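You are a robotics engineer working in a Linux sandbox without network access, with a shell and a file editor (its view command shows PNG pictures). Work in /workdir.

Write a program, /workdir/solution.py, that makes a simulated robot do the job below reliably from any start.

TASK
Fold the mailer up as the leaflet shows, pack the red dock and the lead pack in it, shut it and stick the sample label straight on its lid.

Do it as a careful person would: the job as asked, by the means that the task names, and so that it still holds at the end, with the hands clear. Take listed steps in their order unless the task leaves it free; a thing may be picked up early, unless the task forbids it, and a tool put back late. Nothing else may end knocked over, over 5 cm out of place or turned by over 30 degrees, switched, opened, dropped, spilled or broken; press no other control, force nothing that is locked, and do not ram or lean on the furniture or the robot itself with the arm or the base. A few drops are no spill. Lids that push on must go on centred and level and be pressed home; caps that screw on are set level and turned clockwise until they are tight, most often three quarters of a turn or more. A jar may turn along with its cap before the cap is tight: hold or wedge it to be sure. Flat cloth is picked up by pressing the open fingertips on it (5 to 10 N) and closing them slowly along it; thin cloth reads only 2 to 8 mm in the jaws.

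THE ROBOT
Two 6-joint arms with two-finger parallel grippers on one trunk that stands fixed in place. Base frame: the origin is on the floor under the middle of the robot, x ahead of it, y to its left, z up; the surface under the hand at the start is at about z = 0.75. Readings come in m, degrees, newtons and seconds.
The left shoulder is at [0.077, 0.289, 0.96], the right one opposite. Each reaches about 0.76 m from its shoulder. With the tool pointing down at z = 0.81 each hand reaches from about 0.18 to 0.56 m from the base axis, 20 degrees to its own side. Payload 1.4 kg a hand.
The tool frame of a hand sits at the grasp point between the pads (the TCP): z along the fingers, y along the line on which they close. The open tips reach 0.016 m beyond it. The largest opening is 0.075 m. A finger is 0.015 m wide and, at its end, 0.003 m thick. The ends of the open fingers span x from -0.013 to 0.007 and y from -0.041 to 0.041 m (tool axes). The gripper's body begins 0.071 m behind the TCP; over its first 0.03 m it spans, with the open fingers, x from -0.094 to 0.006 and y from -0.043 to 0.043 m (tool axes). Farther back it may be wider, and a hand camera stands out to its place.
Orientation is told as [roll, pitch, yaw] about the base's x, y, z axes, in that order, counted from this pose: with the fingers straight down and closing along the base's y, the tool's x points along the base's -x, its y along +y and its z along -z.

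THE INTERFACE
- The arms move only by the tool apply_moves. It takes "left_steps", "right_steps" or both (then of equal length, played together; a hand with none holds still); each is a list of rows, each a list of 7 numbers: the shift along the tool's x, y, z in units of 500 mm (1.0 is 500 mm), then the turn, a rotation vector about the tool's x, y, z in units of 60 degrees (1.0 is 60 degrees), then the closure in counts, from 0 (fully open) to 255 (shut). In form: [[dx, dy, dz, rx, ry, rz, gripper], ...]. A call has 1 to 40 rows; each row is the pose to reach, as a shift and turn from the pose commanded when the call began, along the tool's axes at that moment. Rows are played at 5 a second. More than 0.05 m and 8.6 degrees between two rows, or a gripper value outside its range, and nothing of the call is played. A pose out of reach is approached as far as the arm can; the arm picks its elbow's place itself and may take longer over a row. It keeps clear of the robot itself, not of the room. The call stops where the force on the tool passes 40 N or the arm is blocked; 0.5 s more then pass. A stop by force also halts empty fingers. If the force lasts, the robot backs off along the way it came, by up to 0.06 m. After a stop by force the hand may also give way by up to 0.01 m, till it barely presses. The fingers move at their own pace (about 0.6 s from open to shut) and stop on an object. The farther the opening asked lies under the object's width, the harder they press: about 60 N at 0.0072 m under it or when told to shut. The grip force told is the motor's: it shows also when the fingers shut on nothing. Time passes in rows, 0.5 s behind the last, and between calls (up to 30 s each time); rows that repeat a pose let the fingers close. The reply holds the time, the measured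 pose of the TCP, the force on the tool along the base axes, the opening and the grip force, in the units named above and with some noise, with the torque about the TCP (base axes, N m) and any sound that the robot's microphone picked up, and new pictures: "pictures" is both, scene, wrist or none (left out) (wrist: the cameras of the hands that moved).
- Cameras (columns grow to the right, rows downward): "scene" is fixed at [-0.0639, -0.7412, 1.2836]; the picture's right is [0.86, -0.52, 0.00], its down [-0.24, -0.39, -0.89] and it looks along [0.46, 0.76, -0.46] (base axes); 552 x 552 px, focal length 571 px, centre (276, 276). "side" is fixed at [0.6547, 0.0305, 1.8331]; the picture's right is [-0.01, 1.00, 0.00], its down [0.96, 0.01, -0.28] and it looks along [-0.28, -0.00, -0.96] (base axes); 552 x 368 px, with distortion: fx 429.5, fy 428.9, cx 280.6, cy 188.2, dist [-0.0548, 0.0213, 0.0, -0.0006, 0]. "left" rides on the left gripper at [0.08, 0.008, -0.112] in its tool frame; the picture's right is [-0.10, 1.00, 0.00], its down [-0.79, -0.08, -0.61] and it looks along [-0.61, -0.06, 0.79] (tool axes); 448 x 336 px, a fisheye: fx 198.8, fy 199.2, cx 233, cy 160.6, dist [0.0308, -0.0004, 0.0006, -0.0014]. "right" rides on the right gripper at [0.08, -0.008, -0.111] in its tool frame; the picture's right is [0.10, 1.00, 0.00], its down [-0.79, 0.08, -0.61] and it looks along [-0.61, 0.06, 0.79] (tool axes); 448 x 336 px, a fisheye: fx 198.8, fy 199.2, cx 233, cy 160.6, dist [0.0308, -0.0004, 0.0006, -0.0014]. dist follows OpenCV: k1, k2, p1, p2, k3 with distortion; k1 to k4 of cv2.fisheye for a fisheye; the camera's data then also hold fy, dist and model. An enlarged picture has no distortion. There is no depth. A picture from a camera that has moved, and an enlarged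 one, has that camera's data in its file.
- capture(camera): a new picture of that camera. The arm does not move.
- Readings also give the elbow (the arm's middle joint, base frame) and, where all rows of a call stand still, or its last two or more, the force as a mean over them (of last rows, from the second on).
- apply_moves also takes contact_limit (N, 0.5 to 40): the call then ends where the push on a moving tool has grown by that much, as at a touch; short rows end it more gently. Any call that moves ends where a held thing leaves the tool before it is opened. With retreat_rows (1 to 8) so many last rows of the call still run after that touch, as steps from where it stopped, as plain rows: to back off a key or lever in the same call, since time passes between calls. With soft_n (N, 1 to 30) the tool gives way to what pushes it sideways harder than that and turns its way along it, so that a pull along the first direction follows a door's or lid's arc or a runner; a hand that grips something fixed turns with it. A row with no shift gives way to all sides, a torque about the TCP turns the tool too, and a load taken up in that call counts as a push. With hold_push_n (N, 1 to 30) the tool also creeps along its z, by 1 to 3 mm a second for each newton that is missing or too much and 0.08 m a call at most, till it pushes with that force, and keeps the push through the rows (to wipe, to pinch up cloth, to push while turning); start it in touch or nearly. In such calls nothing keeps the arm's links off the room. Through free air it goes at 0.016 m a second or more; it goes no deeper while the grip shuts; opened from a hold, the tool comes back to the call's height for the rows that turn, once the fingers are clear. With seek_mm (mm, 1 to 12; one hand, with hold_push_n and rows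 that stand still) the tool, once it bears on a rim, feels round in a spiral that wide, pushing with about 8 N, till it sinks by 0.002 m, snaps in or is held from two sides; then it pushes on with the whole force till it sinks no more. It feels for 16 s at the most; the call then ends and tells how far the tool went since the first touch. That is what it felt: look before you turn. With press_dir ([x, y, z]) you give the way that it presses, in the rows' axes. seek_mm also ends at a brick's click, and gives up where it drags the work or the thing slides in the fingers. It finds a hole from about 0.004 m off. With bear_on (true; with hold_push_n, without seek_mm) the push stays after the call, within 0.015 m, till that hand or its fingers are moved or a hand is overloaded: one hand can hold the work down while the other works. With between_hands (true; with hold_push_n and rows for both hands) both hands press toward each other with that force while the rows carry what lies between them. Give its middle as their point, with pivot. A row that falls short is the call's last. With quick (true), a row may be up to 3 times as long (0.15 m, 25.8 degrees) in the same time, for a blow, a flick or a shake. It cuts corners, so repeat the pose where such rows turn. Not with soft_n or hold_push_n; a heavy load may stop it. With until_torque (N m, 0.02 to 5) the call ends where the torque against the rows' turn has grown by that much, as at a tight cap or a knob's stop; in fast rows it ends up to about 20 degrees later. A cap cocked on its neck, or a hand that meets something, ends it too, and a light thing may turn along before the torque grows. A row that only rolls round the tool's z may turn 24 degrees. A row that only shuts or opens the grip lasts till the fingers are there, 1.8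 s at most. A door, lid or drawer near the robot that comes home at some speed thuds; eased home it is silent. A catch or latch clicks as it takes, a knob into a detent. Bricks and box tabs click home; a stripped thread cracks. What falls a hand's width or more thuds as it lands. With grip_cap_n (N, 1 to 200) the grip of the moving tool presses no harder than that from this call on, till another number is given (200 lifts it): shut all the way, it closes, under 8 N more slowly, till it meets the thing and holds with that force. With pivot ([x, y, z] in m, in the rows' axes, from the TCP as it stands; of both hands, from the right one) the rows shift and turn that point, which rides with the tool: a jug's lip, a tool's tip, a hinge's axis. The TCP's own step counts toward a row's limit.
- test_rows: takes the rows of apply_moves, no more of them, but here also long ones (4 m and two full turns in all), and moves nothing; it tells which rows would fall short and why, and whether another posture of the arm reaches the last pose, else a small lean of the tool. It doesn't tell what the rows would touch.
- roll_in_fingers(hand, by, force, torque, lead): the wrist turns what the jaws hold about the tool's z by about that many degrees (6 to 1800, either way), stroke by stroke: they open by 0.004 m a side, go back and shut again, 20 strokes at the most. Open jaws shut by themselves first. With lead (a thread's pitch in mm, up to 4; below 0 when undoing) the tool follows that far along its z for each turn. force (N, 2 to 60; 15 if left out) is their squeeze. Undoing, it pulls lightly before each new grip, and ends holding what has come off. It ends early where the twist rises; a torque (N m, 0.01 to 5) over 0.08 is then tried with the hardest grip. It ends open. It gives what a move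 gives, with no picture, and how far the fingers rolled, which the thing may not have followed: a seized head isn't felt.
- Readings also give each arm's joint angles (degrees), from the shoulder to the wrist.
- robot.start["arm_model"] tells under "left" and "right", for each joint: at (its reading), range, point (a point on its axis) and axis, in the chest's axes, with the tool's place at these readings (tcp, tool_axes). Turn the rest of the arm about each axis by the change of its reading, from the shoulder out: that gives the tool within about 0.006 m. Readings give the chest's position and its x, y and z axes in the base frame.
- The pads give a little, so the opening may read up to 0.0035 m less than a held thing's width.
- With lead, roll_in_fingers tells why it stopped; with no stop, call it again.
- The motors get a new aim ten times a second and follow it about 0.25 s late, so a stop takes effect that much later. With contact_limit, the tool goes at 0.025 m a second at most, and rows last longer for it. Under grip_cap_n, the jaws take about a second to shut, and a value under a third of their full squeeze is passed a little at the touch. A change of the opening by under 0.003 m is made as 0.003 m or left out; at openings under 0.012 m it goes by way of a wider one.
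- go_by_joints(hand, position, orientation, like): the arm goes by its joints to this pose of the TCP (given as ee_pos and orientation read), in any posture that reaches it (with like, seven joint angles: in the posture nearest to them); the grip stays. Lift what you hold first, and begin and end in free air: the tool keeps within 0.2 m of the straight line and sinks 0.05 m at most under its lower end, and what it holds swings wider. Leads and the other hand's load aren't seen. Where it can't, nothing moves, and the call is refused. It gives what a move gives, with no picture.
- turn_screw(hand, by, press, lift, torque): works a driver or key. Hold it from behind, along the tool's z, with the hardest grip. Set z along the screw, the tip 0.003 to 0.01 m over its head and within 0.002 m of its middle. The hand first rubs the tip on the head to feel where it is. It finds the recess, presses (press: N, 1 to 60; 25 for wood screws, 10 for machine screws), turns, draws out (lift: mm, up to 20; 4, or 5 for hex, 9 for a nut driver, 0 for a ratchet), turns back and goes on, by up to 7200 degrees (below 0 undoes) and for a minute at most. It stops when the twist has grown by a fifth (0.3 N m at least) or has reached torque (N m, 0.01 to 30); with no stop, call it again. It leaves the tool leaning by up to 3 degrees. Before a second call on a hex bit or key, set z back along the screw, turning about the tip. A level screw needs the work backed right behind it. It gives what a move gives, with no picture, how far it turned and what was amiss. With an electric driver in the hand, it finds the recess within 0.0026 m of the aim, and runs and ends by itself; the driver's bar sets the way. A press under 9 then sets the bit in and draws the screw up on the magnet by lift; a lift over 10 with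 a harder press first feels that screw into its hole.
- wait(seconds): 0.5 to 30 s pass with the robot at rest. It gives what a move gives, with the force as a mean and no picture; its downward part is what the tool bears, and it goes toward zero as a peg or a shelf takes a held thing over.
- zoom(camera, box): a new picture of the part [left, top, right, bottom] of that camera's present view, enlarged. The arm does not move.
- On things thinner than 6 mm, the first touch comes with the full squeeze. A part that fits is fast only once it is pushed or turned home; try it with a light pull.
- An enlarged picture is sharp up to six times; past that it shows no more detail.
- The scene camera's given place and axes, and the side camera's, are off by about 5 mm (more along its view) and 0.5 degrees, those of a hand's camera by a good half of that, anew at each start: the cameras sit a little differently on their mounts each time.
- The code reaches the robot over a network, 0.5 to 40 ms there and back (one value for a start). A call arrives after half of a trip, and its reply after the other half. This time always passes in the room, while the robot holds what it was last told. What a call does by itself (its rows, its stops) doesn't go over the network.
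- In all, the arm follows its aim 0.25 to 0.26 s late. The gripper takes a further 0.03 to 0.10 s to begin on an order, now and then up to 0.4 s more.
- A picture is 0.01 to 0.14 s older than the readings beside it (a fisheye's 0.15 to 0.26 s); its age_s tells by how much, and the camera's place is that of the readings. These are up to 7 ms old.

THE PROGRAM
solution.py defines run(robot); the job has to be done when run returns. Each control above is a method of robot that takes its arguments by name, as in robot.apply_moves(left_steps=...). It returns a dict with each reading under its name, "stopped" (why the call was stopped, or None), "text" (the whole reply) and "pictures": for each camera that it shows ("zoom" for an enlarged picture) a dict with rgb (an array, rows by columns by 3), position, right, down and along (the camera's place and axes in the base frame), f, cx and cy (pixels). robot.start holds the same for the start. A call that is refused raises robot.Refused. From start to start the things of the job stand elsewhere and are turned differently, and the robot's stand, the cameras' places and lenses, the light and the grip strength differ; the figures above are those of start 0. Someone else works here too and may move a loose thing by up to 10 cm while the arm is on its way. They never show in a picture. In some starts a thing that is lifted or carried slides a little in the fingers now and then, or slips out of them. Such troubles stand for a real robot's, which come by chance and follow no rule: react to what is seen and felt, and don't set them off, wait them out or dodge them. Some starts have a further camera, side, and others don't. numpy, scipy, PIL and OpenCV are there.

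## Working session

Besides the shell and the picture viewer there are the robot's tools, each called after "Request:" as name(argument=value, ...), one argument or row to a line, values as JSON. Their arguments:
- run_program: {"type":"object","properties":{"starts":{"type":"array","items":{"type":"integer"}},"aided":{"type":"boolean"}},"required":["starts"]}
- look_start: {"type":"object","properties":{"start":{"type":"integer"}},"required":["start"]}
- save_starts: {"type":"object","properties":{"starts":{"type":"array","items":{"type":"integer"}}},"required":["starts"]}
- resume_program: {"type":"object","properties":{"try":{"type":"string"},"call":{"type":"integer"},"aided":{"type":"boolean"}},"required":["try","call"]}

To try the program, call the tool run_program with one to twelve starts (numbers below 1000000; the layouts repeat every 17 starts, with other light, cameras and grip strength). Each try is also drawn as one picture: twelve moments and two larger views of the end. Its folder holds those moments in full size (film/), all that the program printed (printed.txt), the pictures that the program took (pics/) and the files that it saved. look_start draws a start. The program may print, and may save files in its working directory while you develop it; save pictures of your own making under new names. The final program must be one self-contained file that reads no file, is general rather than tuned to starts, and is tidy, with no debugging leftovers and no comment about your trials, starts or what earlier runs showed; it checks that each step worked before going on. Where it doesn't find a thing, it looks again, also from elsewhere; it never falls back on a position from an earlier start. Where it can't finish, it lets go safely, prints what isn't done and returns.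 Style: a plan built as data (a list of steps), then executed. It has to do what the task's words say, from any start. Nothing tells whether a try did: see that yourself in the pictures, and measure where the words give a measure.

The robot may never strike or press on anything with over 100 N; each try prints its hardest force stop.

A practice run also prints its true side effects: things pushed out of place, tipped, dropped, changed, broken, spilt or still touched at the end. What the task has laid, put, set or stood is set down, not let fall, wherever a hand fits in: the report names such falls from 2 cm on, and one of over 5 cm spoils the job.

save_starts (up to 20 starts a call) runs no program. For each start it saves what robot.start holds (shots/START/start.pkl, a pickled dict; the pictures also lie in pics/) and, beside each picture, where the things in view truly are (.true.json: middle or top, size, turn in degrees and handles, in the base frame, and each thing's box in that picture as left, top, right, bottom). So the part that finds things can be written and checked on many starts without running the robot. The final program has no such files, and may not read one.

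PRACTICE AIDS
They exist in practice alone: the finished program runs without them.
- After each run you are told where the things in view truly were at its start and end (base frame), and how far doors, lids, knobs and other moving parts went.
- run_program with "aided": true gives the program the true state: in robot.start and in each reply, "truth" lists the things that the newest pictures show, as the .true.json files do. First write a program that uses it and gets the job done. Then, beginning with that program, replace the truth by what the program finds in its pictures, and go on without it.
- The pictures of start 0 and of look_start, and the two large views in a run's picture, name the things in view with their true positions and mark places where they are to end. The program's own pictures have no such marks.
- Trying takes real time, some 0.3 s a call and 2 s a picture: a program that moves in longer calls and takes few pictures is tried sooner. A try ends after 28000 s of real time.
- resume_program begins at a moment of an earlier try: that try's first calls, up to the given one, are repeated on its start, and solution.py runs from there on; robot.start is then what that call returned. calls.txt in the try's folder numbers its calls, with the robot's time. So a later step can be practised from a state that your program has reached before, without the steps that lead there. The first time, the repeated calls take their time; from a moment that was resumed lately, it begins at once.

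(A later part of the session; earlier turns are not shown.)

Request:
run_program(
  starts=[204,205,206,207,208,209,210,211,212,213,214,215],
)

```text
start 204: the program ran to its end; ended at 1129 s after 650 calls; force stops 2, the hardest at 40 N; side effects: red dock was dropped, not set down; red dock was let fall 8 cm into its place; picture: runs/125_start204/film.png
truly, at the start (base frame, m): mailer middle [0.377, 0.041, 0.751], turned -106.0 degrees; red dock middle [0.244, -0.265, 0.778], turned -106.0 degrees; mailer inside top [0.381, 0.04, 0.752], turned -106.0 degrees; lead pack middle [0.332, -0.296, 0.764], turned -112.0 degrees; sample label middle [0.466, 0.32, 0.825], turned -70.0 degrees; mailer left front ear middle [0.326, 0.161, 0.751], turned to -0.0 degrees (shut 90.0, open 0.0); mailer right inner wall middle [0.327, -0.133, 0.751], turned to -0.0 degrees (shut 90.0, open 0.0); mailer right wall top middle [0.336, -0.1, 0.751], turned to -0.0 degrees (shut 90.0, open 0.0); mailer right outer wall middle [0.346, -0.067, 0.751], turned to -0.0 degrees (shut 90.0, open 0.0); mailer front wall middle [0.297, 0.064, 0.751], turned to 0.0 degrees (shut 90.0, open 0.0); mailer right front ear middle [0.271, -0.033, 0.751], turned to -0.0 degrees (shut 90.0, open 0.0); mailer left outer wall middle [0.407, 0.15, 0.751], turned to -0.0 degrees (shut 90.0, open 0.0); mailer left wall top middle [0.417, 0.183, 0.751], turned to -0.0 degrees (shut 90.0, open 0.0); mailer left inner wall middle [0.426, 0.215, 0.751], turned to -0.0 degrees (shut 90.0, open 0.0); mailer right back ear middle [0.427, -0.078, 0.751], turned to 0.0 degrees (shut 90.0, open 0.0); sample tray middle [0.286, -0.28, 0.756], turned -109.0 degrees
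truly, at the end (base frame, m): mailer middle [0.375, -0.008, 0.751], turned -99.0 degrees; red dock middle [0.374, 0.041, 0.771], turned 71.0 degrees; mailer inside top [0.379, -0.009, 0.752], turned -99.0 degrees; lead pack middle [0.383, -0.035, 0.762], turned -98.0 degrees; sample label middle [0.466, 0.32, 0.825], turned -70.0 degrees; sample tray middle [0.286, -0.28, 0.756], turned -109.0 degrees; mailer left wall top middle [0.387, 0.069, 0.815], turned to 87.0 degrees (shut 90.0, open 0.0); mailer right wall top middle [0.363, -0.086, 0.815], turned to 91.7 degrees (shut 90.0, open 0.0); mailer left front ear middle [0.359, 0.074, 0.781], turned to 89.5 degrees (shut 90.0, open 0.0); label feeder middle [0.506, 0.335, 0.787], turned -70.0 degrees; mailer left outer wall middle [0.387, 0.072, 0.783], turned to 89.6 degrees (shut 90.0, open 0.0); mailer right lid wing middle [0.447, -0.09, 0.861], turned to 95.9 degrees (shut 90.0, open 0.0); mailer left inner wall middle [0.387, 0.067, 0.784], turned to 92.4 degrees (shut 90.0, open 0.0); mailer right outer wall middle [0.363, -0.089, 0.783], turned to 89.6 degrees (shut 90.0, open 0.0); mailer right inner wall middle [0.364, -0.083, 0.784], turned to 87.7 degrees (shut 90.0, open 0.0); mailer left lid wing middle [0.468, 0.048, 0.861], turned to 96.4 degrees (shut 90.0, open 0.0)
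truly, parts that move: mailer left front ear turns from 90 (shut) to 0 (open) degrees: -0 at the start, -14.7 to 151.5 on the way, 89.5 at the end; mailer right inner wall turns from 90 (shut) to 0 (open) degrees: -0 at the start, -0 to 131.7 on the way, 87.7 at the end; mailer right wall top turns from 90 (shut) to 0 (open) degrees: -0 at the start, -0 to 92 on the way, 91.7 at the end; mailer right outer wall turns from 90 (shut) to 0 (open) degrees: -0 at the start, -0.1 to 91 on the way, 89.6 at the end; mailer front wall turns from 90 (shut) to 0 (open) degrees: 0 at the start, 0 to 145.3 on the way, 90.2 at the end; mailer right front ear turns from 90 (shut) to 0 (open) degrees: -0 at the start, -14.7 to 152 on the way, 89.5 at the end; mailer left outer wall turns from 90 (shut) to 0 (open) degrees: -0 at the start, -0.1 to 90.4 on the way, 89.6 at the end; mailer left wall top turns from 90 (shut) to 0 (open) degrees: -0 at the start, -0.3 to 88 on the way, 87 at the end
While trying to roll in the left wall: a move fell short: stopped in row 12 (left hand): the force on the tool passed its limit at 40 N (the readings are from after the stop); the commanded pose is now the measured one.
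While trying to roll in the left wall: a move fell short: stopped in row 11 (left hand): the force on the tool passed its limit at 40 N (the readings are from after the stop); the commanded pose is now the measured one.
While trying to pack the dock: the dock is not in the hand.
While trying to pack the dock: the dock is not where it was.
While trying to pack the dock: the dock is not where it was.
While trying to pack the dock: the dock is not where it was.
While trying to pack the dock: the dock is not where it was.
Stopped: no try to pack the dock worked. Not done: pack the dock, crease the left wing anew, crease the right wing anew, place the mailer for the label, stand the lid up, shut the lid, stick the label on, press the label down.

start 205: the program ran to its end; ended at 1163 s after 629 calls; force stops 0; side effects: none; picture: runs/125_start205/film.png
truly, at the start (base frame, m): mailer middle [0.475, 0.033, 0.751], turned -146.0 degrees; red dock middle [0.435, -0.323, 0.778], turned 87.0 degrees; mailer inside top [0.477, 0.03, 0.752], turned -146.0 degrees; lead pack middle [0.342, -0.313, 0.764], turned 81.0 degrees; sample label middle [0.56, 0.38, 0.825], turned -138.0 degrees; mailer right front ear middle [0.346, 0.045, 0.751], turned to -0.0 degrees (shut 90.0, open 0.0); sample tray middle [0.39, -0.318, 0.756], turned 84.0 degrees; mailer right wall top middle [0.352, -0.049, 0.751], turned to -0.0 degrees (shut 90.0, open 0.0); mailer right inner wall middle [0.324, -0.067, 0.751], turned to -0.0 degrees (shut 90.0, open 0.0); mailer front wall middle [0.429, 0.102, 0.751], turned to 0.0 degrees (shut 90.0, open 0.0); mailer right outer wall middle [0.381, -0.029, 0.751], turned to -0.0 degrees (shut 90.0, open 0.0); mailer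 right back ear middle [0.436, -0.09, 0.751], turned to 0.0 degrees (shut 90.0, open 0.0); mailer left front ear middle [0.513, 0.157, 0.751], turned to -0.0 degrees (shut 90.0, open 0.0); mailer back wall middle [0.521, -0.036, 0.751], turned to -0.0 degrees (shut 90.0, open 0.0); mailer left outer wall middle [0.568, 0.096, 0.751], turned to -0.0 degrees (shut 90.0, open 0.0); mailer right lid wing middle [0.487, -0.158, 0.751], turned to 0.0 degrees (shut 90.0, open 0.0)
truly, at the end (base frame, m): mailer middle [0.419, -0.013, 0.751], turned -120.0 degrees; red dock middle [0.437, 0.006, 0.776], turned 61.0 degrees; mailer inside top [0.423, -0.015, 0.752], turned -120.0 degrees; lead pack middle [0.411, -0.036, 0.762], turned 59.0 degrees; sample label middle [0.413, -0.041, 0.815], turned -119.0 degrees; sample tray middle [0.39, -0.318, 0.756], turned 84.0 degrees; mailer right wall top middle [0.38, -0.081, 0.815], turned to 90.2 degrees (shut 90.0, open 0.0); mailer right outer wall middle [0.379, -0.083, 0.783], turned to 89.6 degrees (shut 90.0, open 0.0); mailer right back ear middle [0.405, -0.095, 0.781], turned to 89.5 degrees (shut 90.0, open 0.0); mailer right inner wall middle [0.382, -0.079, 0.784], turned to 89.1 degrees (shut 90.0, open 0.0); mailer right lid wing middle [0.385, -0.074, 0.789], turned to 95.1 degrees (shut 90.0, open 0.0); mailer right front ear middle [0.355, -0.067, 0.782], turned to 89.5 degrees (shut 90.0, open 0.0); mailer left front ear middle [0.433, 0.07, 0.782], turned to 89.5 degrees (shut 90.0, open 0.0); mailer lid middle [0.419, -0.013, 0.813], turned to 91.5 degrees (shut 90.0, open 0.0); mailer left wall top middle [0.458, 0.056, 0.815], turned to 94.8 degrees (shut 90.0, open 0.0); mailer back wall middle [0.463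, -0.038, 0.783], turned to 90.9 degrees (shut 90.0, open 0.0)
truly, parts that move: mailer right front ear turns from 90 (shut) to 0 (open) degrees: -0 at the start, -13.6 to 150.7 on the way, 89.5 at the end; mailer right wall top turns from 90 (shut) to 0 (open) degrees: -0 at the start, -0 to 90.6 on the way, 90.2 at the end; mailer right inner wall turns from 90 (shut) to 0 (open) degrees: -0 at the start, -0 to 133.4 on the way, 89.1 at the end; mailer front wall turns from 90 (shut) to 0 (open) degrees: 0 at the start, 0 to 144.8 on the way, 89.4 at the end; mailer right outer wall turns from 90 (shut) to 0 (open) degrees: -0 at the start, -0 to 90.5 on the way, 89.6 at the end; mailer right back ear turns from 90 (shut) to 0 (open) degrees: 0 at the start, -33.9 to 150.4 on the way, 89.5 at the end; mailer left front ear turns from 90 (shut) to 0 (open) degrees: -0 at the start, -13.6 to 148.6 on the way, 89.5 at the end; mailer back wall turns from 90 (shut) to 0 (open) degrees: -0 at the start, -0 to 151.7 on the way, 90.9 at the end
While trying to raise the front wall: the left hand lost its way.

start 206: the program ran to its end; ended at 1205 s after 636 calls; force stops 0; side effects: none; picture: runs/125_start206/film.png
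truly, at the start (base frame, m): mailer middle [0.443, -0.196, 0.751], turned -73.0 degrees; red dock middle [0.367, -0.479, 0.778], turned 34.0 degrees; mailer inside top [0.447, -0.195, 0.752], turned -73.0 degrees; lead pack middle [0.319, -0.399, 0.764], turned 28.0 degrees; sample label middle [0.545, 0.19, 0.825], turned -109.0 degrees; mailer left front ear middle [0.336, -0.124, 0.751], turned to -0.0 degrees (shut 90.0, open 0.0); mailer left inner wall middle [0.391, -0.023, 0.751], turned to -0.0 degrees (shut 90.0, open 0.0); mailer left wall top middle [0.401, -0.055, 0.751], turned to -0.0 degrees (shut 90.0, open 0.0); mailer left outer wall middle [0.411, -0.088, 0.751], turned to -0.0 degrees (shut 90.0, open 0.0); mailer front wall middle [0.364, -0.22, 0.751], turned to 0.0 degrees (shut 90.0, open 0.0); mailer left back ear middle [0.492, -0.076, 0.751], turned to 0.0 degrees (shut 90.0, open 0.0); sample tray middle [0.344, -0.44, 0.756], turned 31.0 degrees; mailer back wall middle [0.523, -0.172, 0.751], turned to -0.0 degrees (shut 90.0, open 0.0); mailer left lid wing middle [0.574, -0.056, 0.751], turned to 0.0 degrees (shut 90.0, open 0.0); mailer right front ear middle [0.395, -0.316, 0.751], turned to -0.0 degrees (shut 90.0, open 0.0); mailer right outer wall middle [0.476, -0.305, 0.751], turned to -0.0 degrees (shut 90.0, open 0.0)
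truly, at the end (base frame, m): mailer middle [0.376, -0.023, 0.751], turned -98.0 degrees; red dock middle [0.383, 0.002, 0.776], turned 86.0 degrees; mailer inside top [0.38, -0.023, 0.752], turned -98.0 degrees; lead pack middle [0.37, -0.047, 0.762], turned 82.0 degrees; sample label middle [0.373, -0.044, 0.814], turned -98.0 degrees; mailer right wall top middle [0.366, -0.101, 0.815], turned to 88.5 degrees (shut 90.0, open 0.0); mailer right front ear middle [0.337, -0.097, 0.782], turned to 89.5 degrees (shut 90.0, open 0.0); mailer right outer wall middle [0.365, -0.103, 0.783], turned to 89.6 degrees (shut 90.0, open 0.0); mailer right inner wall middle [0.366, -0.098, 0.784], turned to 90.9 degrees (shut 90.0, open 0.0); mailer right lid wing middle [0.367, -0.092, 0.789], turned to 95.3 degrees (shut 90.0, open 0.0); sample tray middle [0.344, -0.44, 0.756], turned 31.0 degrees; mailer right back ear middle [0.393, -0.104, 0.781], turned to 89.5 degrees (shut 90.0, open 0.0); mailer left wall top middle [0.387, 0.055, 0.815], turned to 95.0 degrees (shut 90.0, open 0.0); mailer left front ear middle [0.358, 0.059, 0.782], turned to 89.5 degrees (shut 90.0, open 0.0); mailer left outer wall middle [0.387, 0.058, 0.783], turned to 89.6 degrees (shut 90.0, open 0.0); mailer left inner wall middle [0.387, 0.052, 0.783], turned to 84.4 degrees (shut 90.0, open 0.0)
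truly, parts that move: mailer left front ear turns from 90 (shut) to 0 (open) degrees: -0 at the start, -8.9 to 153.9 on the way, 89.5 at the end; mailer left inner wall turns from 90 (shut) to 0 (open) degrees: -0 at the start, -0 to 138.4 on the way, 84.4 at the end; mailer left wall top turns from 90 (shut) to 0 (open) degrees: -0 at the start, -0 to 96.2 on the way, 95 at the end; mailer left outer wall turns from 90 (shut) to 0 (open) degrees: -0 at the start, -0 to 90.4 on the way, 89.6 at the end; mailer front wall turns from 90 (shut) to 0 (open) degrees: 0 at the start, 0 to 142.5 on the way, 89.4 at the end; mailer left back ear turns from 90 (shut) to 0 (open) degrees: 0 at the start, -27.7 to 151.3 on the way, 89.5 at the end; mailer back wall turns from 90 (shut) to 0 (open) degrees: -0 at the start, -0 to 150.2 on the way, 90.9 at the end; mailer left lid wing turns from 90 (shut) to 0 (open) degrees: 0 at the start, 0 to 165.6 on the way, 97.3 at the end

start 207: the program ran to its end; ended at 1211 s after 648 calls; force stops 0; side effects: none; picture: runs/125_start207/film.png
truly, at the start (base frame, m): mailer middle [0.385, 0.051, 0.751], turned -93.0 degrees; red dock middle [0.487, -0.235, 0.778], turned 164.0 degrees; mailer inside top [0.389, 0.05, 0.752], turned -93.0 degrees; lead pack middle [0.457, -0.323, 0.764], turned 158.0 degrees; sample label middle [0.351, 0.412, 0.825], turned -112.0 degrees; mailer front wall middle [0.303, 0.055, 0.751], turned to 0.0 degrees (shut 90.0, open 0.0); mailer left front ear middle [0.31, 0.156, 0.751], turned to -0.0 degrees (shut 90.0, open 0.0); mailer right inner wall middle [0.375, -0.13, 0.751], turned to -0.0 degrees (shut 90.0, open 0.0); mailer right wall top middle [0.377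, -0.097, 0.751], turned to -0.0 degrees (shut 90.0, open 0.0); mailer right front ear middle [0.298, -0.046, 0.751], turned to -0.0 degrees (shut 90.0, open 0.0); mailer right outer wall middle [0.379, -0.062, 0.751], turned to -0.0 degrees (shut 90.0, open 0.0); mailer left outer wall middle [0.391, 0.163, 0.751], turned to -0.0 degrees (shut 90.0, open 0.0); mailer left wall top middle [0.393, 0.198, 0.751], turned to -0.0 degrees (shut 90.0, open 0.0); mailer left inner wall middle [0.395, 0.231, 0.751], turned to -0.0 degrees (shut 90.0, open 0.0); mailer left back ear middle [0.472, 0.147, 0.751], turned to 0.0 degrees (shut 90.0, open 0.0); mailer right back ear middle [0.461, -0.055, 0.751], turned to 0.0 degrees (shut 90.0, open 0.0)
truly, at the end (base frame, m): mailer middle [0.402, 0.022, 0.751], turned -109.0 degrees; red dock middle [0.419, 0.043, 0.776], turned 72.0 degrees; mailer inside top [0.405, 0.02, 0.752], turned -109.0 degrees; lead pack middle [0.399, -0.003, 0.762], turned 71.0 degrees; sample label middle [0.399, 0.007, 0.814], turned -110.0 degrees; label feeder middle [0.391, 0.396, 0.787], turned -112.0 degrees; sample tray middle [0.473, -0.277, 0.756], turned 161.0 degrees; mailer right wall top middle [0.375, -0.053, 0.815], turned to 91.0 degrees (shut 90.0, open 0.0); mailer left wall top middle [0.428, 0.096, 0.815], turned to 95.1 degrees (shut 90.0, open 0.0); mailer left front ear middle [0.4, 0.105, 0.782], turned to 89.5 degrees (shut 90.0, open 0.0); mailer right outer wall middle [0.375, -0.055, 0.783], turned to 89.6 degrees (shut 90.0, open 0.0); mailer left outer wall middle [0.429, 0.098, 0.783], turned to 89.6 degrees (shut 90.0, open 0.0); mailer left lid wing middle [0.425, 0.087, 0.789], turned to 97.5 degrees (shut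 90.0, open 0.0); mailer left inner wall middle [0.427, 0.093, 0.783], turned to 84.2 degrees (shut 90.0, open 0.0); mailer right inner wall middle [0.376, -0.05, 0.784], turned to 88.3 degrees (shut 90.0, open 0.0); mailer right back ear middle [0.402, -0.062, 0.781], turned to 89.5 degrees (shut 90.0, open 0.0)
truly, parts that move: mailer front wall turns from 90 (shut) to 0 (open) degrees: 0 at the start, 0 to 147.5 on the way, 89.4 at the end; mailer left front ear turns from 90 (shut) to 0 (open) degrees: -0 at the start, -22.7 to 150.9 on the way, 89.5 at the end; mailer right inner wall turns from 90 (shut) to 0 (open) degrees: -0 at the start, -0 to 130 on the way, 88.3 at the end; mailer right wall top turns from 90 (shut) to 0 (open) degrees: -0 at the start, -0 to 91.5 on the way, 91 at the end; mailer right front ear turns from 90 (shut) to 0 (open) degrees: -0 at the start, -22.7 to 151.7 on the way, 89.5 at the end; mailer right outer wall turns from 90 (shut) to 0 (open) degrees: -0 at the start, -0 to 90.4 on the way, 89.6 at the end; mailer left outer wall turns from 90 (shut) to 0 (open) degrees: -0 at the start, -1.3 to 90.4 on the way, 89.6 at the end; mailer left wall top turns from 90 (shut) to 0 (open) degrees: -0 at the start, -0 to 96.3 on the way, 95.1 at the end
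While trying to raise the front wall: the left hand lost its way.
While trying to fold in the left front ear: the left hand lost its way.

start 208: the program ran to its end; ended at 1168 s after 632 calls; force stops 0; side effects: none; picture: runs/125_start208/film.png
truly, at the start (base frame, m): mailer middle [0.376, 0.038, 0.751], turned -108.0 degrees; red dock middle [0.389, -0.326, 0.778], turned 6.0 degrees; mailer inside top [0.38, 0.037, 0.752], turned -108.0 degrees; lead pack middle [0.385, -0.233, 0.764], turned 0.0 degrees; sample label middle [0.297, 0.415, 0.825], turned -99.0 degrees; mailer right inner wall middle [0.32, -0.134, 0.751], turned to -0.0 degrees (shut 90.0, open 0.0); mailer right wall top middle [0.33, -0.102, 0.751], turned to -0.0 degrees (shut 90.0, open 0.0); sample tray middle [0.387, -0.281, 0.756], turned 3.0 degrees; mailer front wall middle [0.298, 0.064, 0.751], turned to 0.0 degrees (shut 90.0, open 0.0); mailer right outer wall middle [0.341, -0.069, 0.751], turned to -0.0 degrees (shut 90.0, open 0.0); mailer left front ear middle [0.331, 0.159, 0.751], turned to -0.0 degrees (shut 90.0, open 0.0); mailer right back ear middle [0.422, -0.083, 0.751], turned to 0.0 degrees (shut 90.0, open 0.0); mailer left outer wall middle [0.412, 0.145, 0.751], turned to -0.0 degrees (shut 90.0, open 0.0); mailer left wall top middle [0.423, 0.178, 0.751], turned to -0.0 degrees (shut 90.0, open 0.0); mailer right lid wing middle [0.503, -0.105, 0.751], turned to 0.0 degrees (shut 90.0, open 0.0); mailer right front ear middle [0.268, -0.032, 0.751], turned to -0.0 degrees (shut 90.0, open 0.0)
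truly, at the end (base frame, m): mailer middle [0.404, 0.016, 0.751], turned -109.0 degrees; red dock middle [0.416, 0.039, 0.776], turned 73.0 degrees; mailer inside top [0.408, 0.014, 0.752], turned -109.0 degrees; lead pack middle [0.4, -0.01, 0.762], turned -108.0 degrees; sample label middle [0.399, -0.002, 0.814], turned -108.0 degrees; label feeder middle [0.339, 0.408, 0.787], turned -99.0 degrees; sample tray middle [0.387, -0.281, 0.756], turned 3.0 degrees; mailer right wall top middle [0.379, -0.059, 0.815], turned to 90.3 degrees (shut 90.0, open 0.0); mailer right outer wall middle [0.379, -0.061, 0.783], turned to 89.6 degrees (shut 90.0, open 0.0); mailer right front ear middle [0.352, -0.05, 0.782], turned to 89.5 degrees (shut 90.0, open 0.0); mailer right lid wing middle [0.382, -0.053, 0.789], turned to 91.1 degrees (shut 90.0, open 0.0); mailer right inner wall middle [0.38, -0.056, 0.784], turned to 89.0 degrees (shut 90.0, open 0.0); mailer right back ear middle [0.406, -0.068, 0.781], turned to 89.5 degrees (shut 90.0, open 0.0); mailer left wall top middle [0.43, 0.09, 0.815], turned to 94.9 degrees (shut 90.0, open 0.0); mailer left front ear middle [0.402, 0.099, 0.782], turned to 89.5 degrees (shut 90.0, open 0.0); mailer left outer wall middle [0.43, 0.092, 0.783], turned to 89.6 degrees (shut 90.0, open 0.0)
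truly, parts that move: mailer right inner wall turns from 90 (shut) to 0 (open) degrees: -0 at the start, -0 to 129.4 on the way, 89 at the end; mailer right wall top turns from 90 (shut) to 0 (open) degrees: -0 at the start, -1.5 to 90.8 on the way, 90.3 at the end; mailer front wall turns from 90 (shut) to 0 (open) degrees: 0 at the start, 0 to 145.7 on the way, 89.4 at the end; mailer right outer wall turns from 90 (shut) to 0 (open) degrees: -0 at the start, -0 to 90.6 on the way, 89.6 at the end; mailer left front ear turns from 90 (shut) to 0 (open) degrees: -0 at the start, -17.4 to 150.7 on the way, 89.5 at the end; mailer right back ear turns from 90 (shut) to 0 (open) degrees: 0 at the start, -19.9 to 152.3 on the way, 89.5 at the end; mailer left outer wall turns from 90 (shut) to 0 (open) degrees: -0 at the start, -0 to 90.4 on the way, 89.6 at the end; mailer left wall top turns from 90 (shut) to 0 (open) degrees: -0 at the start, -1.6 to 96.2 on the way, 94.9 at the end

start 209: the program ran to its end; ended at 1239 s after 659 calls; force stops 0; side effects: none; picture: runs/125_start209/film.png
truly, at the start (base frame, m): mailer middle [0.398, 0.147, 0.751], turned -76.0 degrees; red dock middle [0.532, -0.17, 0.779], turned -2.0 degrees; mailer inside top [0.402, 0.148, 0.752], turned -76.0 degrees; lead pack middle [0.539, -0.077, 0.765], turned -8.0 degrees; sample label middle [0.276, 0.476, 0.825], turned -60.0 degrees; mailer left front ear middle [0.296, 0.225, 0.751], turned to -0.0 degrees (shut 90.0, open 0.0); mailer left outer wall middle [0.372, 0.256, 0.751], turned to -0.0 degrees (shut 90.0, open 0.0); mailer left wall top middle [0.364, 0.29, 0.751], turned to -0.0 degrees (shut 90.0, open 0.0); mailer front wall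 middle [0.318, 0.127, 0.751], turned to -0.0 degrees (shut 90.0, open 0.0); mailer left inner wall middle [0.356, 0.322, 0.751], turned to -0.0 degrees (shut 90.0, open 0.0); mailer left back ear middle [0.454, 0.264, 0.751], turned to -0.0 degrees (shut 90.0, open 0.0); mailer back wall middle [0.479, 0.166, 0.751], turned to 0.0 degrees (shut 90.0, open 0.0); mailer right front ear middle [0.343, 0.03, 0.751], turned to -0.0 degrees (shut 90.0, open 0.0); mailer right outer wall middle [0.425, 0.037, 0.751], turned to 0.1 degrees (shut 90.0, open 0.0); mailer left lid wing middle [0.536, 0.279, 0.751], turned to 0.0 degrees (shut 90.0, open 0.0); mailer right back ear middle [0.501, 0.068, 0.751], turned to 0.0 degrees (shut 90.0, open 0.0)
truly, at the end (base frame, m): mailer middle [0.343, 0.072, 0.751], turned -89.0 degrees; red dock middle [0.353, 0.098, 0.776], turned -90.0 degrees; mailer inside top [0.347, 0.072, 0.752], turned -89.0 degrees; lead pack middle [0.35, 0.049, 0.762], turned -89.0 degrees; sample label middle [0.34, 0.05, 0.814], turned -88.0 degrees; mailer left wall top middle [0.341, 0.15, 0.815], turned to 90.5 degrees (shut 90.0, open 0.0); mailer left front ear middle [0.312, 0.15, 0.782], turned to 89.5 degrees (shut 90.0, open 0.0); mailer left outer wall middle [0.341, 0.153, 0.783], turned to 89.6 degrees (shut 90.0, open 0.0); mailer left lid wing middle [0.341, 0.142, 0.789], turned to 94.8 degrees (shut 90.0, open 0.0); mailer left inner wall middle [0.341, 0.148, 0.784], turned to 88.8 degrees (shut 90.0, open 0.0); mailer lid middle [0.343, 0.072, 0.813], turned to 91.5 degrees (shut 90.0, open 0.0); mailer front wall middle [0.291, 0.071, 0.783], turned to 89.4 degrees (shut 90.0, open 0.0); mailer tuck flap middle [0.293, 0.071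, 0.782], turned to 88.1 degrees (shut 90.0, open 0.0); label feeder middle [0.313, 0.498, 0.787], turned -60.0 degrees; mailer back wall middle [0.393, 0.073, 0.783], turned to 90.9 degrees (shut 90.0, open 0.0); mailer right wall top middle [0.344, -0.007, 0.815], turned to 95.0 degrees (shut 90.0, open 0.0)
truly, parts that move: mailer left front ear turns from 90 (shut) to 0 (open) degrees: -0 at the start, -10.5 to 151 on the way, 89.5 at the end; mailer left outer wall turns from 90 (shut) to 0 (open) degrees: -0 at the start, -0 to 90.4 on the way, 89.6 at the end; mailer left wall top turns from 90 (shut) to 0 (open) degrees: -0 at the start, -0 to 90.9 on the way, 90.5 at the end; mailer front wall turns from 90 (shut) to 0 (open) degrees: -0 at the start, -0 to 143.3 on the way, 89.4 at the end; mailer left inner wall turns from 90 (shut) to 0 (open) degrees: -0 at the start, -0 to 138.4 on the way, 88.8 at the end; mailer left back ear turns from 90 (shut) to 0 (open) degrees: -0 at the start, -25.6 to 145.4 on the way, 89.5 at the end; mailer back wall turns from 90 (shut) to 0 (open) degrees: 0 at the start, 0 to 148.5 on the way, 90.9 at the end; mailer right front ear turns from 90 (shut) to 0 (open) degrees: -0 at the start, -10.5 to 149.6 on the way, 89.5 at the end

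start 210: the program ran to its end; ended at 1129 s after 611 calls; force stops 0; side effects: none; picture: runs/125_start210/film.png
truly, at the start (base frame, m): mailer middle [0.363, 0.039, 0.751], turned -59.0 degrees; red dock middle [0.366, -0.193, 0.778], turned -153.0 degrees; mailer inside top [0.366, 0.041, 0.752], turned -59.0 degrees; lead pack middle [0.404, -0.278, 0.764], turned -159.0 degrees; sample label middle [0.334, 0.44, 0.825], turned -112.0 degrees; mailer left wall top middle [0.287, 0.166, 0.751], turned to -0.0 degrees (shut 90.0, open 0.0); mailer left outer wall middle [0.304, 0.136, 0.751], turned to -0.0 degrees (shut 90.0, open 0.0); mailer left inner wall middle [0.27, 0.195, 0.751], turned to -0.0 degrees (shut 90.0, open 0.0); mailer left back ear middle [0.38, 0.168, 0.751], turned to 0.0 degrees (shut 90.0, open 0.0); mailer left front ear middle [0.241, 0.084, 0.751], turned to -0.0 degrees (shut 90.0, open 0.0); mailer right front ear middle [0.345, -0.089, 0.751], turned to -0.0 degrees (shut 90.0, open 0.0); mailer back wall middle [0.434, 0.082, 0.751], turned to -0.0 degrees (shut 90.0, open 0.0); sample tray middle [0.384, -0.235, 0.756], turned -156.0 degrees; mailer left lid wing middle [0.455, 0.207, 0.751], turned to 0.0 degrees (shut 90.0, open 0.0); mailer front wall middle [0.292, -0.003, 0.751], turned to 0.0 degrees (shut 90.0, open 0.0); mailer right outer wall middle [0.421, -0.058, 0.751], turned to -0.0 degrees (shut 90.0, open 0.0)
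truly, at the end (base frame, m): mailer middle [0.402, 0.006, 0.751], turned -111.0 degrees; red dock middle [0.411, 0.031, 0.776], turned -113.0 degrees; mailer inside top [0.406, 0.005, 0.752], turned -111.0 degrees; lead pack middle [0.394, -0.016, 0.762], turned -110.0 degrees; sample label middle [0.399, -0.008, 0.814], turned -111.0 degrees; sample tray middle [0.385, -0.234, 0.756], turned -156.0 degrees; label feeder middle [0.374, 0.424, 0.787], turned -112.0 degrees; mailer left wall top middle [0.43, 0.08, 0.815], turned to 95.1 degrees (shut 90.0, open 0.0); mailer left front ear middle [0.403, 0.09, 0.782], turned to 89.5 degrees (shut 90.0, open 0.0); mailer right wall top middle [0.374, -0.068, 0.815], turned to 90.3 degrees (shut 90.0, open 0.0); mailer left outer wall middle [0.431, 0.082, 0.783], turned to 89.6 degrees (shut 90.0, open 0.0); mailer left lid wing middle [0.427, 0.071, 0.789], turned to 96.9 degrees (shut 90.0, open 0.0); mailer left inner wall middle [0.429, 0.077, 0.783], turned to 84.3 degrees (shut 90.0, open 0.0); mailer right outer wall middle [0.374, -0.07, 0.783], turned to 89.6 degrees (shut 90.0, open 0.0); mailer right inner wall middle [0.375, -0.065, 0.784], turned to 89.0 degrees (shut 90.0, open 0.0); mailer right lid wing middle [0.378, -0.06, 0.789], turned to 94.3 degrees (shut 90.0, open 0.0)
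truly, parts that move: mailer left wall top turns from 90 (shut) to 0 (open) degrees: -0 at the start, -0 to 96.2 on the way, 95.1 at the end; mailer left outer wall turns from 90 (shut) to 0 (open) degrees: -0 at the start, -0 to 90.4 on the way, 89.6 at the end; mailer left inner wall turns from 90 (shut) to 0 (open) degrees: -0 at the start, -0 to 140.2 on the way, 84.3 at the end; mailer left back ear turns from 90 (shut) to 0 (open) degrees: 0 at the start, -29.9 to 154.9 on the way, 89.5 at the end; mailer left front ear turns from 90 (shut) to 0 (open) degrees: -0 at the start, -12.5 to 147 on the way, 89.5 at the end; mailer right front ear turns from 90 (shut) to 0 (open) degrees: -0 at the start, -12.5 to 151.4 on the way, 89.5 at the end; mailer back wall turns from 90 (shut) to 0 (open) degrees: -0 at the start, -0 to 150.9 on the way, 90.9 at the end; mailer left lid wing turns from 90 (shut) to 0 (open) degrees: 0 at the start, 0 to 167.1 on the way, 96.9 at the end
While trying to lift a wing: the left hand lost its way.

start 211: the program ran to its end; ended at 1260 s after 673 calls; force stops 0; side effects: none; picture: runs/125_start211/film.png
truly, at the start (base frame, m): mailer middle [0.453, 0.157, 0.751], turned -102.0 degrees; red dock middle [0.5, -0.262, 0.778], turned 32.0 degrees; mailer inside top [0.457, 0.157, 0.752], turned -102.0 degrees; lead pack middle [0.455, -0.18, 0.764], turned 26.0 degrees; sample label middle [0.46, 0.447, 0.825], turned -57.0 degrees; mailer left front ear middle [0.394, 0.272, 0.751], turned to -0.0 degrees (shut 90.0, open 0.0); mailer front wall middle [0.372, 0.174, 0.751], turned to 0.0 degrees (shut 90.0, open 0.0); mailer right inner wall middle [0.417, -0.02, 0.751], turned to -0.0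 degrees (shut 90.0, open 0.0); mailer right wall top middle [0.423, 0.013, 0.751], turned to -0.0 degrees (shut 90.0, open 0.0); mailer left outer wall middle [0.476, 0.268, 0.751], turned to -0.0 degrees (shut 90.0, open 0.0); mailer right front ear middle [0.353, 0.075, 0.751], turned to -0.0 degrees (shut 90.0, open 0.0); mailer left wall top middle [0.482, 0.302, 0.751], turned to -0.0 degrees (shut 90.0, open 0.0); mailer right outer wall middle [0.43, 0.047, 0.751], turned to -0.0 degrees (shut 90.0, open 0.0); mailer left inner wall middle [0.489, 0.335, 0.751], turned to -0.0 degrees (shut 90.0, open 0.0); sample tray middle [0.478, -0.223, 0.756], turned 29.0 degrees; mailer left back ear middle [0.553, 0.24, 0.751], turned to 0.0 degrees (shut 90.0, open 0.0)
truly, at the end (base frame, m): mailer middle [0.399, 0.046, 0.751], turned -82.0 degrees; red dock middle [0.4, 0.074, 0.776], turned 98.0 degrees; mailer inside top [0.403, 0.047, 0.752], turned -82.0 degrees; lead pack middle [0.405, 0.024, 0.762], turned 98.0 degrees; sample label middle [0.4, 0.026, 0.814], turned -82.0 degrees; mailer left wall top middle [0.388, 0.124, 0.815], turned to 95.0 degrees (shut 90.0, open 0.0); mailer left front ear middle [0.359, 0.12, 0.782], turned to 89.5 degrees (shut 90.0, open 0.0); mailer left outer wall middle [0.387, 0.126, 0.783], turned to 89.6 degrees (shut 90.0, open 0.0); mailer left inner wall middle [0.388, 0.121, 0.783], turned to 84.3 degrees (shut 90.0, open 0.0); mailer left lid wing middle [0.39, 0.115, 0.789], turned to 97.7 degrees (shut 90.0, open 0.0); mailer left back ear middle [0.415, 0.128, 0.781], turned to 89.5 degrees (shut 90.0, open 0.0); sample tray middle [0.479, -0.222, 0.756], turned 29.0 degrees; mailer lid middle [0.399, 0.046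, 0.813], turned to 91.5 degrees (shut 90.0, open 0.0); mailer front wall middle [0.348, 0.039, 0.783], turned to 89.4 degrees (shut 90.0, open 0.0); mailer tuck flap middle [0.35, 0.039, 0.782], turned to 88.1 degrees (shut 90.0, open 0.0); mailer right wall top middle [0.41, -0.032, 0.815], turned to 88.7 degrees (shut 90.0, open 0.0)
truly, parts that move: mailer left front ear turns from 90 (shut) to 0 (open) degrees: -0 at the start, -13.2 to 149.3 on the way, 89.5 at the end; mailer front wall turns from 90 (shut) to 0 (open) degrees: 0 at the start, 0 to 144.6 on the way, 89.4 at the end; mailer right inner wall turns from 90 (shut) to 0 (open) degrees: -0 at the start, -0 to 132.4 on the way, 90.7 at the end; mailer right wall top turns from 90 (shut) to 0 (open) degrees: -0 at the start, -1.1 to 89 on the way, 88.7 at the end; mailer left outer wall turns from 90 (shut) to 0 (open) degrees: -0 at the start, -0 to 90.4 on the way, 89.6 at the end; mailer right front ear turns from 90 (shut) to 0 (open) degrees: -0 at the start, -13.2 to 153.7 on the way, 89.5 at the end; mailer left wall top turns from 90 (shut) to 0 (open) degrees: -0 at the start, -1.7 to 96.2 on the way, 95 at the end; mailer right outer wall turns from 90 (shut) to 0 (open) degrees: -0 at the start, -0 to 90.9 on the way, 89.6 at the end
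While trying to raise the front wall: the left hand lost its way.

start 212: the program ran to its end; ended at 1289 s after 698 calls; force stops 2, the hardest at 47 N; side effects: none; picture: runs/125_start212/film.png
truly, at the start (base frame, m): mailer middle [0.282, -0.112, 0.751], turned -110.0 degrees; red dock middle [0.356, -0.444, 0.778], turned 68.0 degrees; mailer inside top [0.285, -0.113, 0.752], turned -110.0 degrees; lead pack middle [0.272, -0.404, 0.764], turned 62.0 degrees; sample label middle [0.439, 0.224, 0.825], turned -112.0 degrees; sample tray middle [0.315, -0.424, 0.756], turned 65.0 degrees; mailer left front ear middle [0.239, 0.011, 0.751], turned to -0.0 degrees (shut 90.0, open 0.0); mailer left outer wall middle [0.32, -0.005, 0.751], turned to -0.0 degrees (shut 90.0, open 0.0); mailer left wall top middle [0.331, 0.027, 0.751], turned to -0.0 degrees (shut 90.0, open 0.0); mailer left inner wall middle [0.342, 0.059, 0.751], turned to -0.0 degrees (shut 90.0, open 0.0); mailer front wall middle [0.204, -0.084, 0.751], turned to 0.0 degrees (shut 90.0, open 0.0); mailer left back ear middle [0.392, -0.044, 0.751], turned to 0.0 degrees (shut 90.0, open 0.0); mailer back wall middle [0.36, -0.14, 0.751], turned to -0.0 degrees (shut 90.0, open 0.0); mailer right inner wall middle [0.221, -0.282, 0.751], turned to -0.0 degrees (shut 90.0, open 0.0); mailer right lid wing middle [0.405, -0.258, 0.751], turned to 0.0 degrees (shut 90.0, open 0.0); mailer right back ear middle [0.324, -0.234, 0.751], turned to 0.0 degrees (shut 90.0, open 0.0)
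truly, at the end (base frame, m): mailer middle [0.407, 0.02, 0.751], turned -88.0 degrees; red dock middle [0.41, 0.048, 0.776], turned 95.0 degrees; mailer inside top [0.411, 0.02, 0.752], turned -88.0 degrees; sample label middle [0.407, 0.0, 0.814], turned -88.0 degrees; mailer left wall top middle [0.405, 0.099, 0.815], turned to 94.8 degrees (shut 90.0, open 0.0); sample tray middle [0.315, -0.424, 0.756], turned 65.0 degrees; label feeder middle [0.478, 0.207, 0.787], turned -112.0 degrees; mailer left front ear middle [0.376, 0.098, 0.782], turned to 89.5 degrees (shut 90.0, open 0.0); mailer left outer wall middle [0.405, 0.101, 0.783], turned to 89.6 degrees (shut 90.0, open 0.0); mailer right wall top middle [0.41, -0.058, 0.815], turned to 90.9 degrees (shut 90.0, open 0.0); mailer left inner wall middle [0.405, 0.096, 0.783], turned to 84.6 degrees (shut 90.0, open 0.0); mailer left lid wing middle [0.406, 0.09, 0.789], turned to 97.3 degrees (shut 90.0, open 0.0); mailer right front ear middle [0.381, -0.059, 0.782], turned to 89.5 degrees (shut 90.0, open 0.0); mailer left back ear middle [0.433, 0.1, 0.781], turned to 89.5 degrees (shut 90.0, open 0.0); mailer right outer wall middle [0.41, -0.061, 0.783], turned to 89.6 degrees (shut 90.0, open 0.0); mailer right inner wall middle [0.41, -0.056, 0.784], turned to 88.4 degrees (shut 90.0, open 0.0)
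truly, parts that move: mailer left front ear turns from 90 (shut) to 0 (open) degrees: -0 at the start, -8.8 to 148.9 on the way, 89.5 at the end; mailer left outer wall turns from 90 (shut) to 0 (open) degrees: -0 at the start, -0.1 to 90.4 on the way, 89.6 at the end; mailer left wall top turns from 90 (shut) to 0 (open) degrees: -0 at the start, -0.3 to 96.1 on the way, 94.8 at the end; mailer left inner wall turns from 90 (shut) to 0 (open) degrees: -0 at the start, -0 to 140.1 on the way, 84.6 at the end; mailer front wall turns from 90 (shut) to 0 (open) degrees: 0 at the start, 0 to 142.4 on the way, 89.4 at the end; mailer left back ear turns from 90 (shut) to 0 (open) degrees: 0 at the start, -26.8 to 155.4 on the way, 89.5 at the end; mailer back wall turns from 90 (shut) to 0 (open) degrees: -0 at the start, -0 to 148.9 on the way, 90.9 at the end; mailer right inner wall turns from 90 (shut) to 0 (open) degrees: -0 at the start, -0 to 131.3 on the way, 88.4 at the end
While trying to roll in the left wall: a move fell short: stopped in row 11 (left hand): the force on the tool passed its limit at 40 N (the readings are from after the stop); the commanded pose is now the measured one.
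While trying to roll in the left wall: a move fell short: stopped in row 11 (left hand): the force on the tool passed its limit at 47 N (the readings are from after the stop); the commanded pose is now the measured one.

start 213: the program ran to its end; ended at 686 s after 383 calls; force stops 0; side effects: none; picture: runs/125_start213/film.png
truly, at the start (base frame, m): mailer middle [0.413, 0.03, 0.751], turned -87.0 degrees; red dock middle [0.404, -0.253, 0.779], turned 143.0 degrees; mailer inside top [0.417, 0.031, 0.752], turned -87.0 degrees; lead pack middle [0.344, -0.325, 0.765], turned 137.0 degrees; sample label middle [0.396, 0.39, 0.825], turned -60.0 degrees; mailer left front ear middle [0.327, 0.127, 0.751], turned to 0.0 degrees (shut 90.0, open 0.0); mailer left outer wall middle [0.407, 0.143, 0.751], turned to 0.0 degrees (shut 90.0, open 0.0); mailer left wall top middle [0.406, 0.177, 0.751], turned to -0.0 degrees (shut 90.0, open 0.0); mailer front wall middle [0.331, 0.026, 0.751], turned to 0.0 degrees (shut 90.0, open 0.0); mailer left inner wall middle [0.404, 0.211, 0.751], turned to -0.0 degrees (shut 90.0, open 0.0); mailer right front ear middle [0.337, -0.075, 0.751], turned to 0.0 degrees (shut 90.0, open 0.0); mailer right inner wall middle [0.423, -0.15, 0.751], turned to -0.1 degrees (shut 90.0, open 0.0); mailer right wall top middle [0.421, -0.117, 0.751], turned to -0.1 degrees (shut 90.0, open 0.0); mailer left back ear middle [0.489, 0.135, 0.751], turned to -0.0 degrees (shut 90.0, open 0.0); sample tray middle [0.375, -0.288, 0.757], turned 140.0 degrees; mailer right outer wall middle [0.419, -0.083, 0.751], turned to 0.1 degrees (shut 90.0, open 0.0)
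truly, at the end (base frame, m): mailer middle [0.359, 0.046, 0.751], turned -99.0 degrees; red dock middle [0.4, -0.252, 0.778], turned 145.0 degrees; mailer inside top [0.363, 0.045, 0.752], turned -99.0 degrees; lead pack middle [0.342, -0.325, 0.764], turned 139.0 degrees; sample label middle [0.396, 0.39, 0.825], turned -60.0 degrees; sample tray middle [0.372, -0.287, 0.756], turned 142.0 degrees; mailer left front ear middle [0.336, 0.13, 0.786], turned to 88.3 degrees (shut 90.0, open 0.0); mailer left inner wall middle [0.389, 0.224, 0.751], turned to 0.1 degrees (shut 90.0, open 0.0); mailer left wall top middle [0.383, 0.191, 0.751], turned to -0.1 degrees (shut 90.0, open 0.0); mailer right inner wall middle [0.33, -0.133, 0.751], turned to 0.3 degrees (shut 90.0, open 0.0); mailer left outer wall middle [0.378, 0.157, 0.751], turned to 0.0 degrees (shut 90.0, open 0.0); label feeder middle [0.434, 0.412, 0.787], turned -60.0 degrees; mailer left back ear middle [0.412, 0.118, 0.787], turned to 85.3 degrees (shut 90.0, open 0.0); mailer right wall top middle [0.336, -0.1, 0.751], turned to 0.1 degrees (shut 90.0, open 0.0); mailer front wall middle [0.301, 0.055, 0.782], turned to 75.6 degrees (shut 90.0, open 0.0); mailer left lid wing middle [0.489, 0.117, 0.841], turned to 38.7 degrees (shut 90.0, open 0.0)
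truly, parts that move: mailer left front ear turns from 90 (shut) to 0 (open) degrees: 0 at the start, -13.3 to 149.1 on the way, 88.3 at the end; mailer left outer wall turns from 90 (shut) to 0 (open) degrees: 0 at the start, 0 to 0.6 on the way, 0 at the end; mailer left wall top turns from 90 (shut) to 0 (open) degrees: -0 at the start, -0.1 to 0.1 on the way, -0.1 at the end; mailer front wall turns from 90 (shut) to 0 (open) degrees: 0 at the start, 0 to 144.6 on the way, 75.6 at the end; mailer left inner wall turns from 90 (shut) to 0 (open) degrees: -0 at the start, -0 to 0.1 on the way, 0.1 at the end; mailer right front ear turns from 90 (shut) to 0 (open) degrees: 0 at the start, -13.3 to 154.2 on the way, 92.1 at the end; mailer right inner wall turns from 90 (shut) to 0 (open) degrees: -0.1 at the start, -0.1 to 0.4 on the way, 0.3 at the end; mailer right wall top turns from 90 (shut) to 0 (open) degrees: -0.1 at the start, -0.1 to 0.2 on the way, 0.1 at the end
While trying to raise the front wall: the right hand lost its way.
Stopped: no try to fold in the right front ear worked. Not done: fold in the right front ear, kink the right flap, straighten the front wall, straighten the back wall, roll in the right wall, kink the left flap, straighten the front wall, straighten the back wall, roll in the left wall, bend the tuck, bend the left wing, crease the left wing, bend the right wing, crease the right wing, place the mailer for packing, pack the pack, pack the dock, crease the left wing anew, crease the right wing anew, place the mailer for the label, stand the lid up, shut the lid, stick the label on, press the label down.

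start 214: the program ran to its end; ended at 1261 s after 659 calls; force stops 0; side effects: none; picture: runs/125_start214/film.png
truly, at the start (base frame, m): mailer middle [0.288, 0.114, 0.751], turned -62.0 degrees; red dock middle [0.484, -0.221, 0.778], turned 28.0 degrees; mailer inside top [0.291, 0.116, 0.752], turned -62.0 degrees; lead pack middle [0.445, -0.137, 0.764], turned 22.0 degrees; sample label middle [0.218, 0.475, 0.825], turned -91.0 degrees; mailer left back ear middle [0.312, 0.241, 0.751], turned to 0.0 degrees (shut 90.0, open 0.0); mailer left lid wing middle [0.389, 0.277, 0.751], turned to 0.0 degrees (shut 90.0, open 0.0); mailer back wall middle [0.361, 0.153, 0.751], turned to -0.0 degrees (shut 90.0, open 0.0); mailer left outer wall middle [0.235, 0.214, 0.751], turned to -0.0 degrees (shut 90.0, open 0.0); mailer left wall top middle [0.219, 0.244, 0.751], turned to -0.0 degrees (shut 90.0, open 0.0); mailer lid middle [0.434, 0.191, 0.751], turned to -0.0 degrees (shut 90.0, open 0.0); mailer left inner wall middle [0.203, 0.273, 0.751], turned to -0.0 degrees (shut 90.0, open 0.0); mailer left front ear middle [0.169, 0.165, 0.751], turned to -0.0 degrees (shut 90.0, open 0.0); mailer tuck flap middle [0.503, 0.228, 0.751], turned to -0.0 degrees (shut 90.0, open 0.0); mailer right back ear middle [0.407, 0.063, 0.751], turned to 0.0 degrees (shut 90.0, open 0.0); mailer front wall middle [0.215, 0.075, 0.751], turned to 0.0 degrees (shut 90.0, open 0.0)
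truly, at the end (base frame, m): mailer middle [0.385, 0.03, 0.751], turned -116.0 degrees; red dock middle [0.401, 0.051, 0.776], turned 64.0 degrees; mailer inside top [0.389, 0.028, 0.752], turned -116.0 degrees; lead pack middle [0.378, 0.005, 0.762], turned -115.0 degrees; sample label middle [0.372, 0.015, 0.814], turned -117.0 degrees; label feeder middle [0.261, 0.474, 0.787], turned -91.0 degrees; mailer left wall top middle [0.42, 0.1, 0.815], turned to 94.8 degrees (shut 90.0, open 0.0); mailer left front ear middle [0.394, 0.113, 0.782], turned to 89.5 degrees (shut 90.0, open 0.0); mailer right wall top middle [0.35, -0.041, 0.815], turned to 89.9 degrees (shut 90.0, open 0.0); mailer left outer wall middle [0.421, 0.102, 0.783], turned to 89.6 degrees (shut 90.0, open 0.0); sample tray middle [0.465, -0.18, 0.756], turned 25.0 degrees; mailer left lid wing middle [0.417, 0.092, 0.789], turned to 96.4 degrees (shut 90.0, open 0.0); mailer left inner wall middle [0.419, 0.098, 0.783], turned to 84.6 degrees (shut 90.0, open 0.0); mailer front wall middle [0.339, 0.052, 0.783], turned to 89.4 degrees (shut 90.0, open 0.0); mailer tuck flap middle [0.341, 0.052, 0.782], turned to 88.1 degrees (shut 90.0, open 0.0); mailer right outer wall middle [0.349, -0.043, 0.783], turned to 89.6 degrees (shut 90.0, open 0.0)
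truly, parts that move: mailer left back ear turns from 90 (shut) to 0 (open) degrees: 0 at the start, -37.5 to 147.5 on the way, 89.5 at the end; mailer left lid wing turns from 90 (shut) to 0 (open) degrees: 0 at the start, 0 to 167.2 on the way, 96.4 at the end; mailer back wall turns from 90 (shut) to 0 (open) degrees: -0 at the start, -0 to 152.5 on the way, 90.9 at the end; mailer left outer wall turns from 90 (shut) to 0 (open) degrees: -0 at the start, -0 to 90.4 on the way, 89.6 at the end; mailer left wall top turns from 90 (shut) to 0 (open) degrees: -0 at the start, -0 to 96.1 on the way, 94.8 at the end; mailer lid turns from 90 (shut) to 0 (open) degrees: -0 at the start, -97.5 to 91.5 on the way, 91.5 at the end; mailer left inner wall turns from 90 (shut) to 0 (open) degrees: -0 at the start, -0 to 137.9 on the way, 84.6 at the end; mailer left front ear turns from 90 (shut) to 0 (open) degrees: -0 at the start, -4.1 to 150.1 on the way, 89.5 at the end

start 215: the program ran to its end; ended at 1341 s after 760 calls; force stops 0; side effects: none; picture: runs/125_start215/film.png
truly, at the start (base frame, m): mailer middle [0.299, -0.054, 0.751], turned -118.0 degrees; red dock middle [0.29, -0.374, 0.778], turned -72.0 degrees; mailer inside top [0.303, -0.056, 0.752], turned -118.0 degrees; lead pack middle [0.38, -0.35, 0.764], turned -78.0 degrees; sample label middle [0.424, 0.238, 0.825], turned -80.0 degrees; mailer front wall middle [0.227, -0.015, 0.751], turned to 0.0 degrees (shut 90.0, open 0.0); mailer right back ear middle [0.323, -0.182, 0.751], turned to 0.0 degrees (shut 90.0, open 0.0); mailer left front ear middle [0.276, 0.073, 0.751], turned to -0.0 degrees (shut 90.0, open 0.0); mailer left outer wall middle [0.353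, 0.045, 0.751], turned to -0.0 degrees (shut 90.0, open 0.0); mailer right inner wall middle [0.214, -0.214, 0.751], turned to -0.0 degrees (shut 90.0, open 0.0); mailer right wall top middle [0.23, -0.184, 0.751], turned to -0.0 degrees (shut 90.0, open 0.0); mailer right lid wing middle [0.399, -0.218, 0.751], turned to 0.0 degrees (shut 90.0, open 0.0); sample tray middle [0.333, -0.362, 0.756], turned -75.0 degrees; mailer right outer wall middle [0.246, -0.154, 0.751], turned to -0.0 degrees (shut 90.0, open 0.0); mailer left wall top middle [0.369, 0.075, 0.751], turned to -0.0 degrees (shut 90.0, open 0.0); mailer right front ear middle [0.18, -0.105, 0.751], turned to -0.0 degrees (shut 90.0, open 0.0)
truly, at the end (base frame, m): mailer middle [0.402, -0.148, 0.751], turned -92.0 degrees; red dock middle [0.405, -0.124, 0.776], turned -92.0 degrees; mailer inside top [0.406, -0.148, 0.752], turned -92.0 degrees; lead pack middle [0.4, -0.172, 0.762], turned -92.0 degrees; sample label middle [0.404, -0.166, 0.814], turned -92.0 degrees; mailer right wall top middle [0.399, -0.227, 0.815], turned to 95.0 degrees (shut 90.0, open 0.0); mailer right front ear middle [0.37, -0.225, 0.782], turned to 89.5 degrees (shut 90.0, open 0.0); mailer right lid wing middle [0.4, -0.218, 0.789], turned to 95.8 degrees (shut 90.0, open 0.0); mailer right outer wall middle [0.399, -0.229, 0.783], turned to 89.6 degrees (shut 90.0, open 0.0); mailer right inner wall middle [0.399, -0.224, 0.783], turned to 84.3 degrees (shut 90.0, open 0.0); mailer lid middle [0.402, -0.148, 0.813], turned to 91.5 degrees (shut 90.0, open 0.0); mailer front wall middle [0.351, -0.146, 0.783], turned to 89.4 degrees (shut 90.0, open 0.0); sample tray middle [0.333, -0.362, 0.756], turned -75.0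 degrees; mailer tuck flap middle [0.353, -0.146, 0.782], turned to 88.1 degrees (shut 90.0, open 0.0); label feeder middle [0.467, 0.246, 0.787], turned -80.0 degrees; mailer back wall middle [0.452, -0.15, 0.783], turned to 90.9 degrees (shut 90.0, open 0.0)
truly, parts that move: mailer front wall turns from 90 (shut) to 0 (open) degrees: 0 at the start, 0 to 144 on the way, 89.4 at the end; mailer right back ear turns from 90 (shut) to 0 (open) degrees: 0 at the start, -25.4 to 152.3 on the way, 89.5 at the end; mailer left front ear turns from 90 (shut) to 0 (open) degrees: -0 at the start, -12 to 149.5 on the way, 89.5 at the end; mailer left outer wall turns from 90 (shut) to 0 (open) degrees: -0 at the start, -0 to 90.4 on the way, 89.6 at the end; mailer right inner wall turns from 90 (shut) to 0 (open) degrees: -0 at the start, -0 to 128.6 on the way, 84.3 at the end; mailer right wall top turns from 90 (shut) to 0 (open) degrees: -0 at the start, -1.7 to 96.3 on the way, 95 at the end; mailer right lid wing turns from 90 (shut) to 0 (open) degrees: 0 at the start, 0 to 165 on the way, 95.8 at the end; mailer right outer wall turns from 90 (shut) to 0 (open) degrees: -0 at the start, -0 to 91.5 on the way, 89.6 at the end
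While trying to raise the front wall: the left hand lost its way.
While trying to raise the front wall: the left hand lost its way.
While trying to raise the front wall: the left hand lost its way.
While trying to raise the front wall: the left hand lost its way.
While trying to raise the front wall: the left hand lost its way.
While trying to pack the dock: the dock is not in the hand.
```

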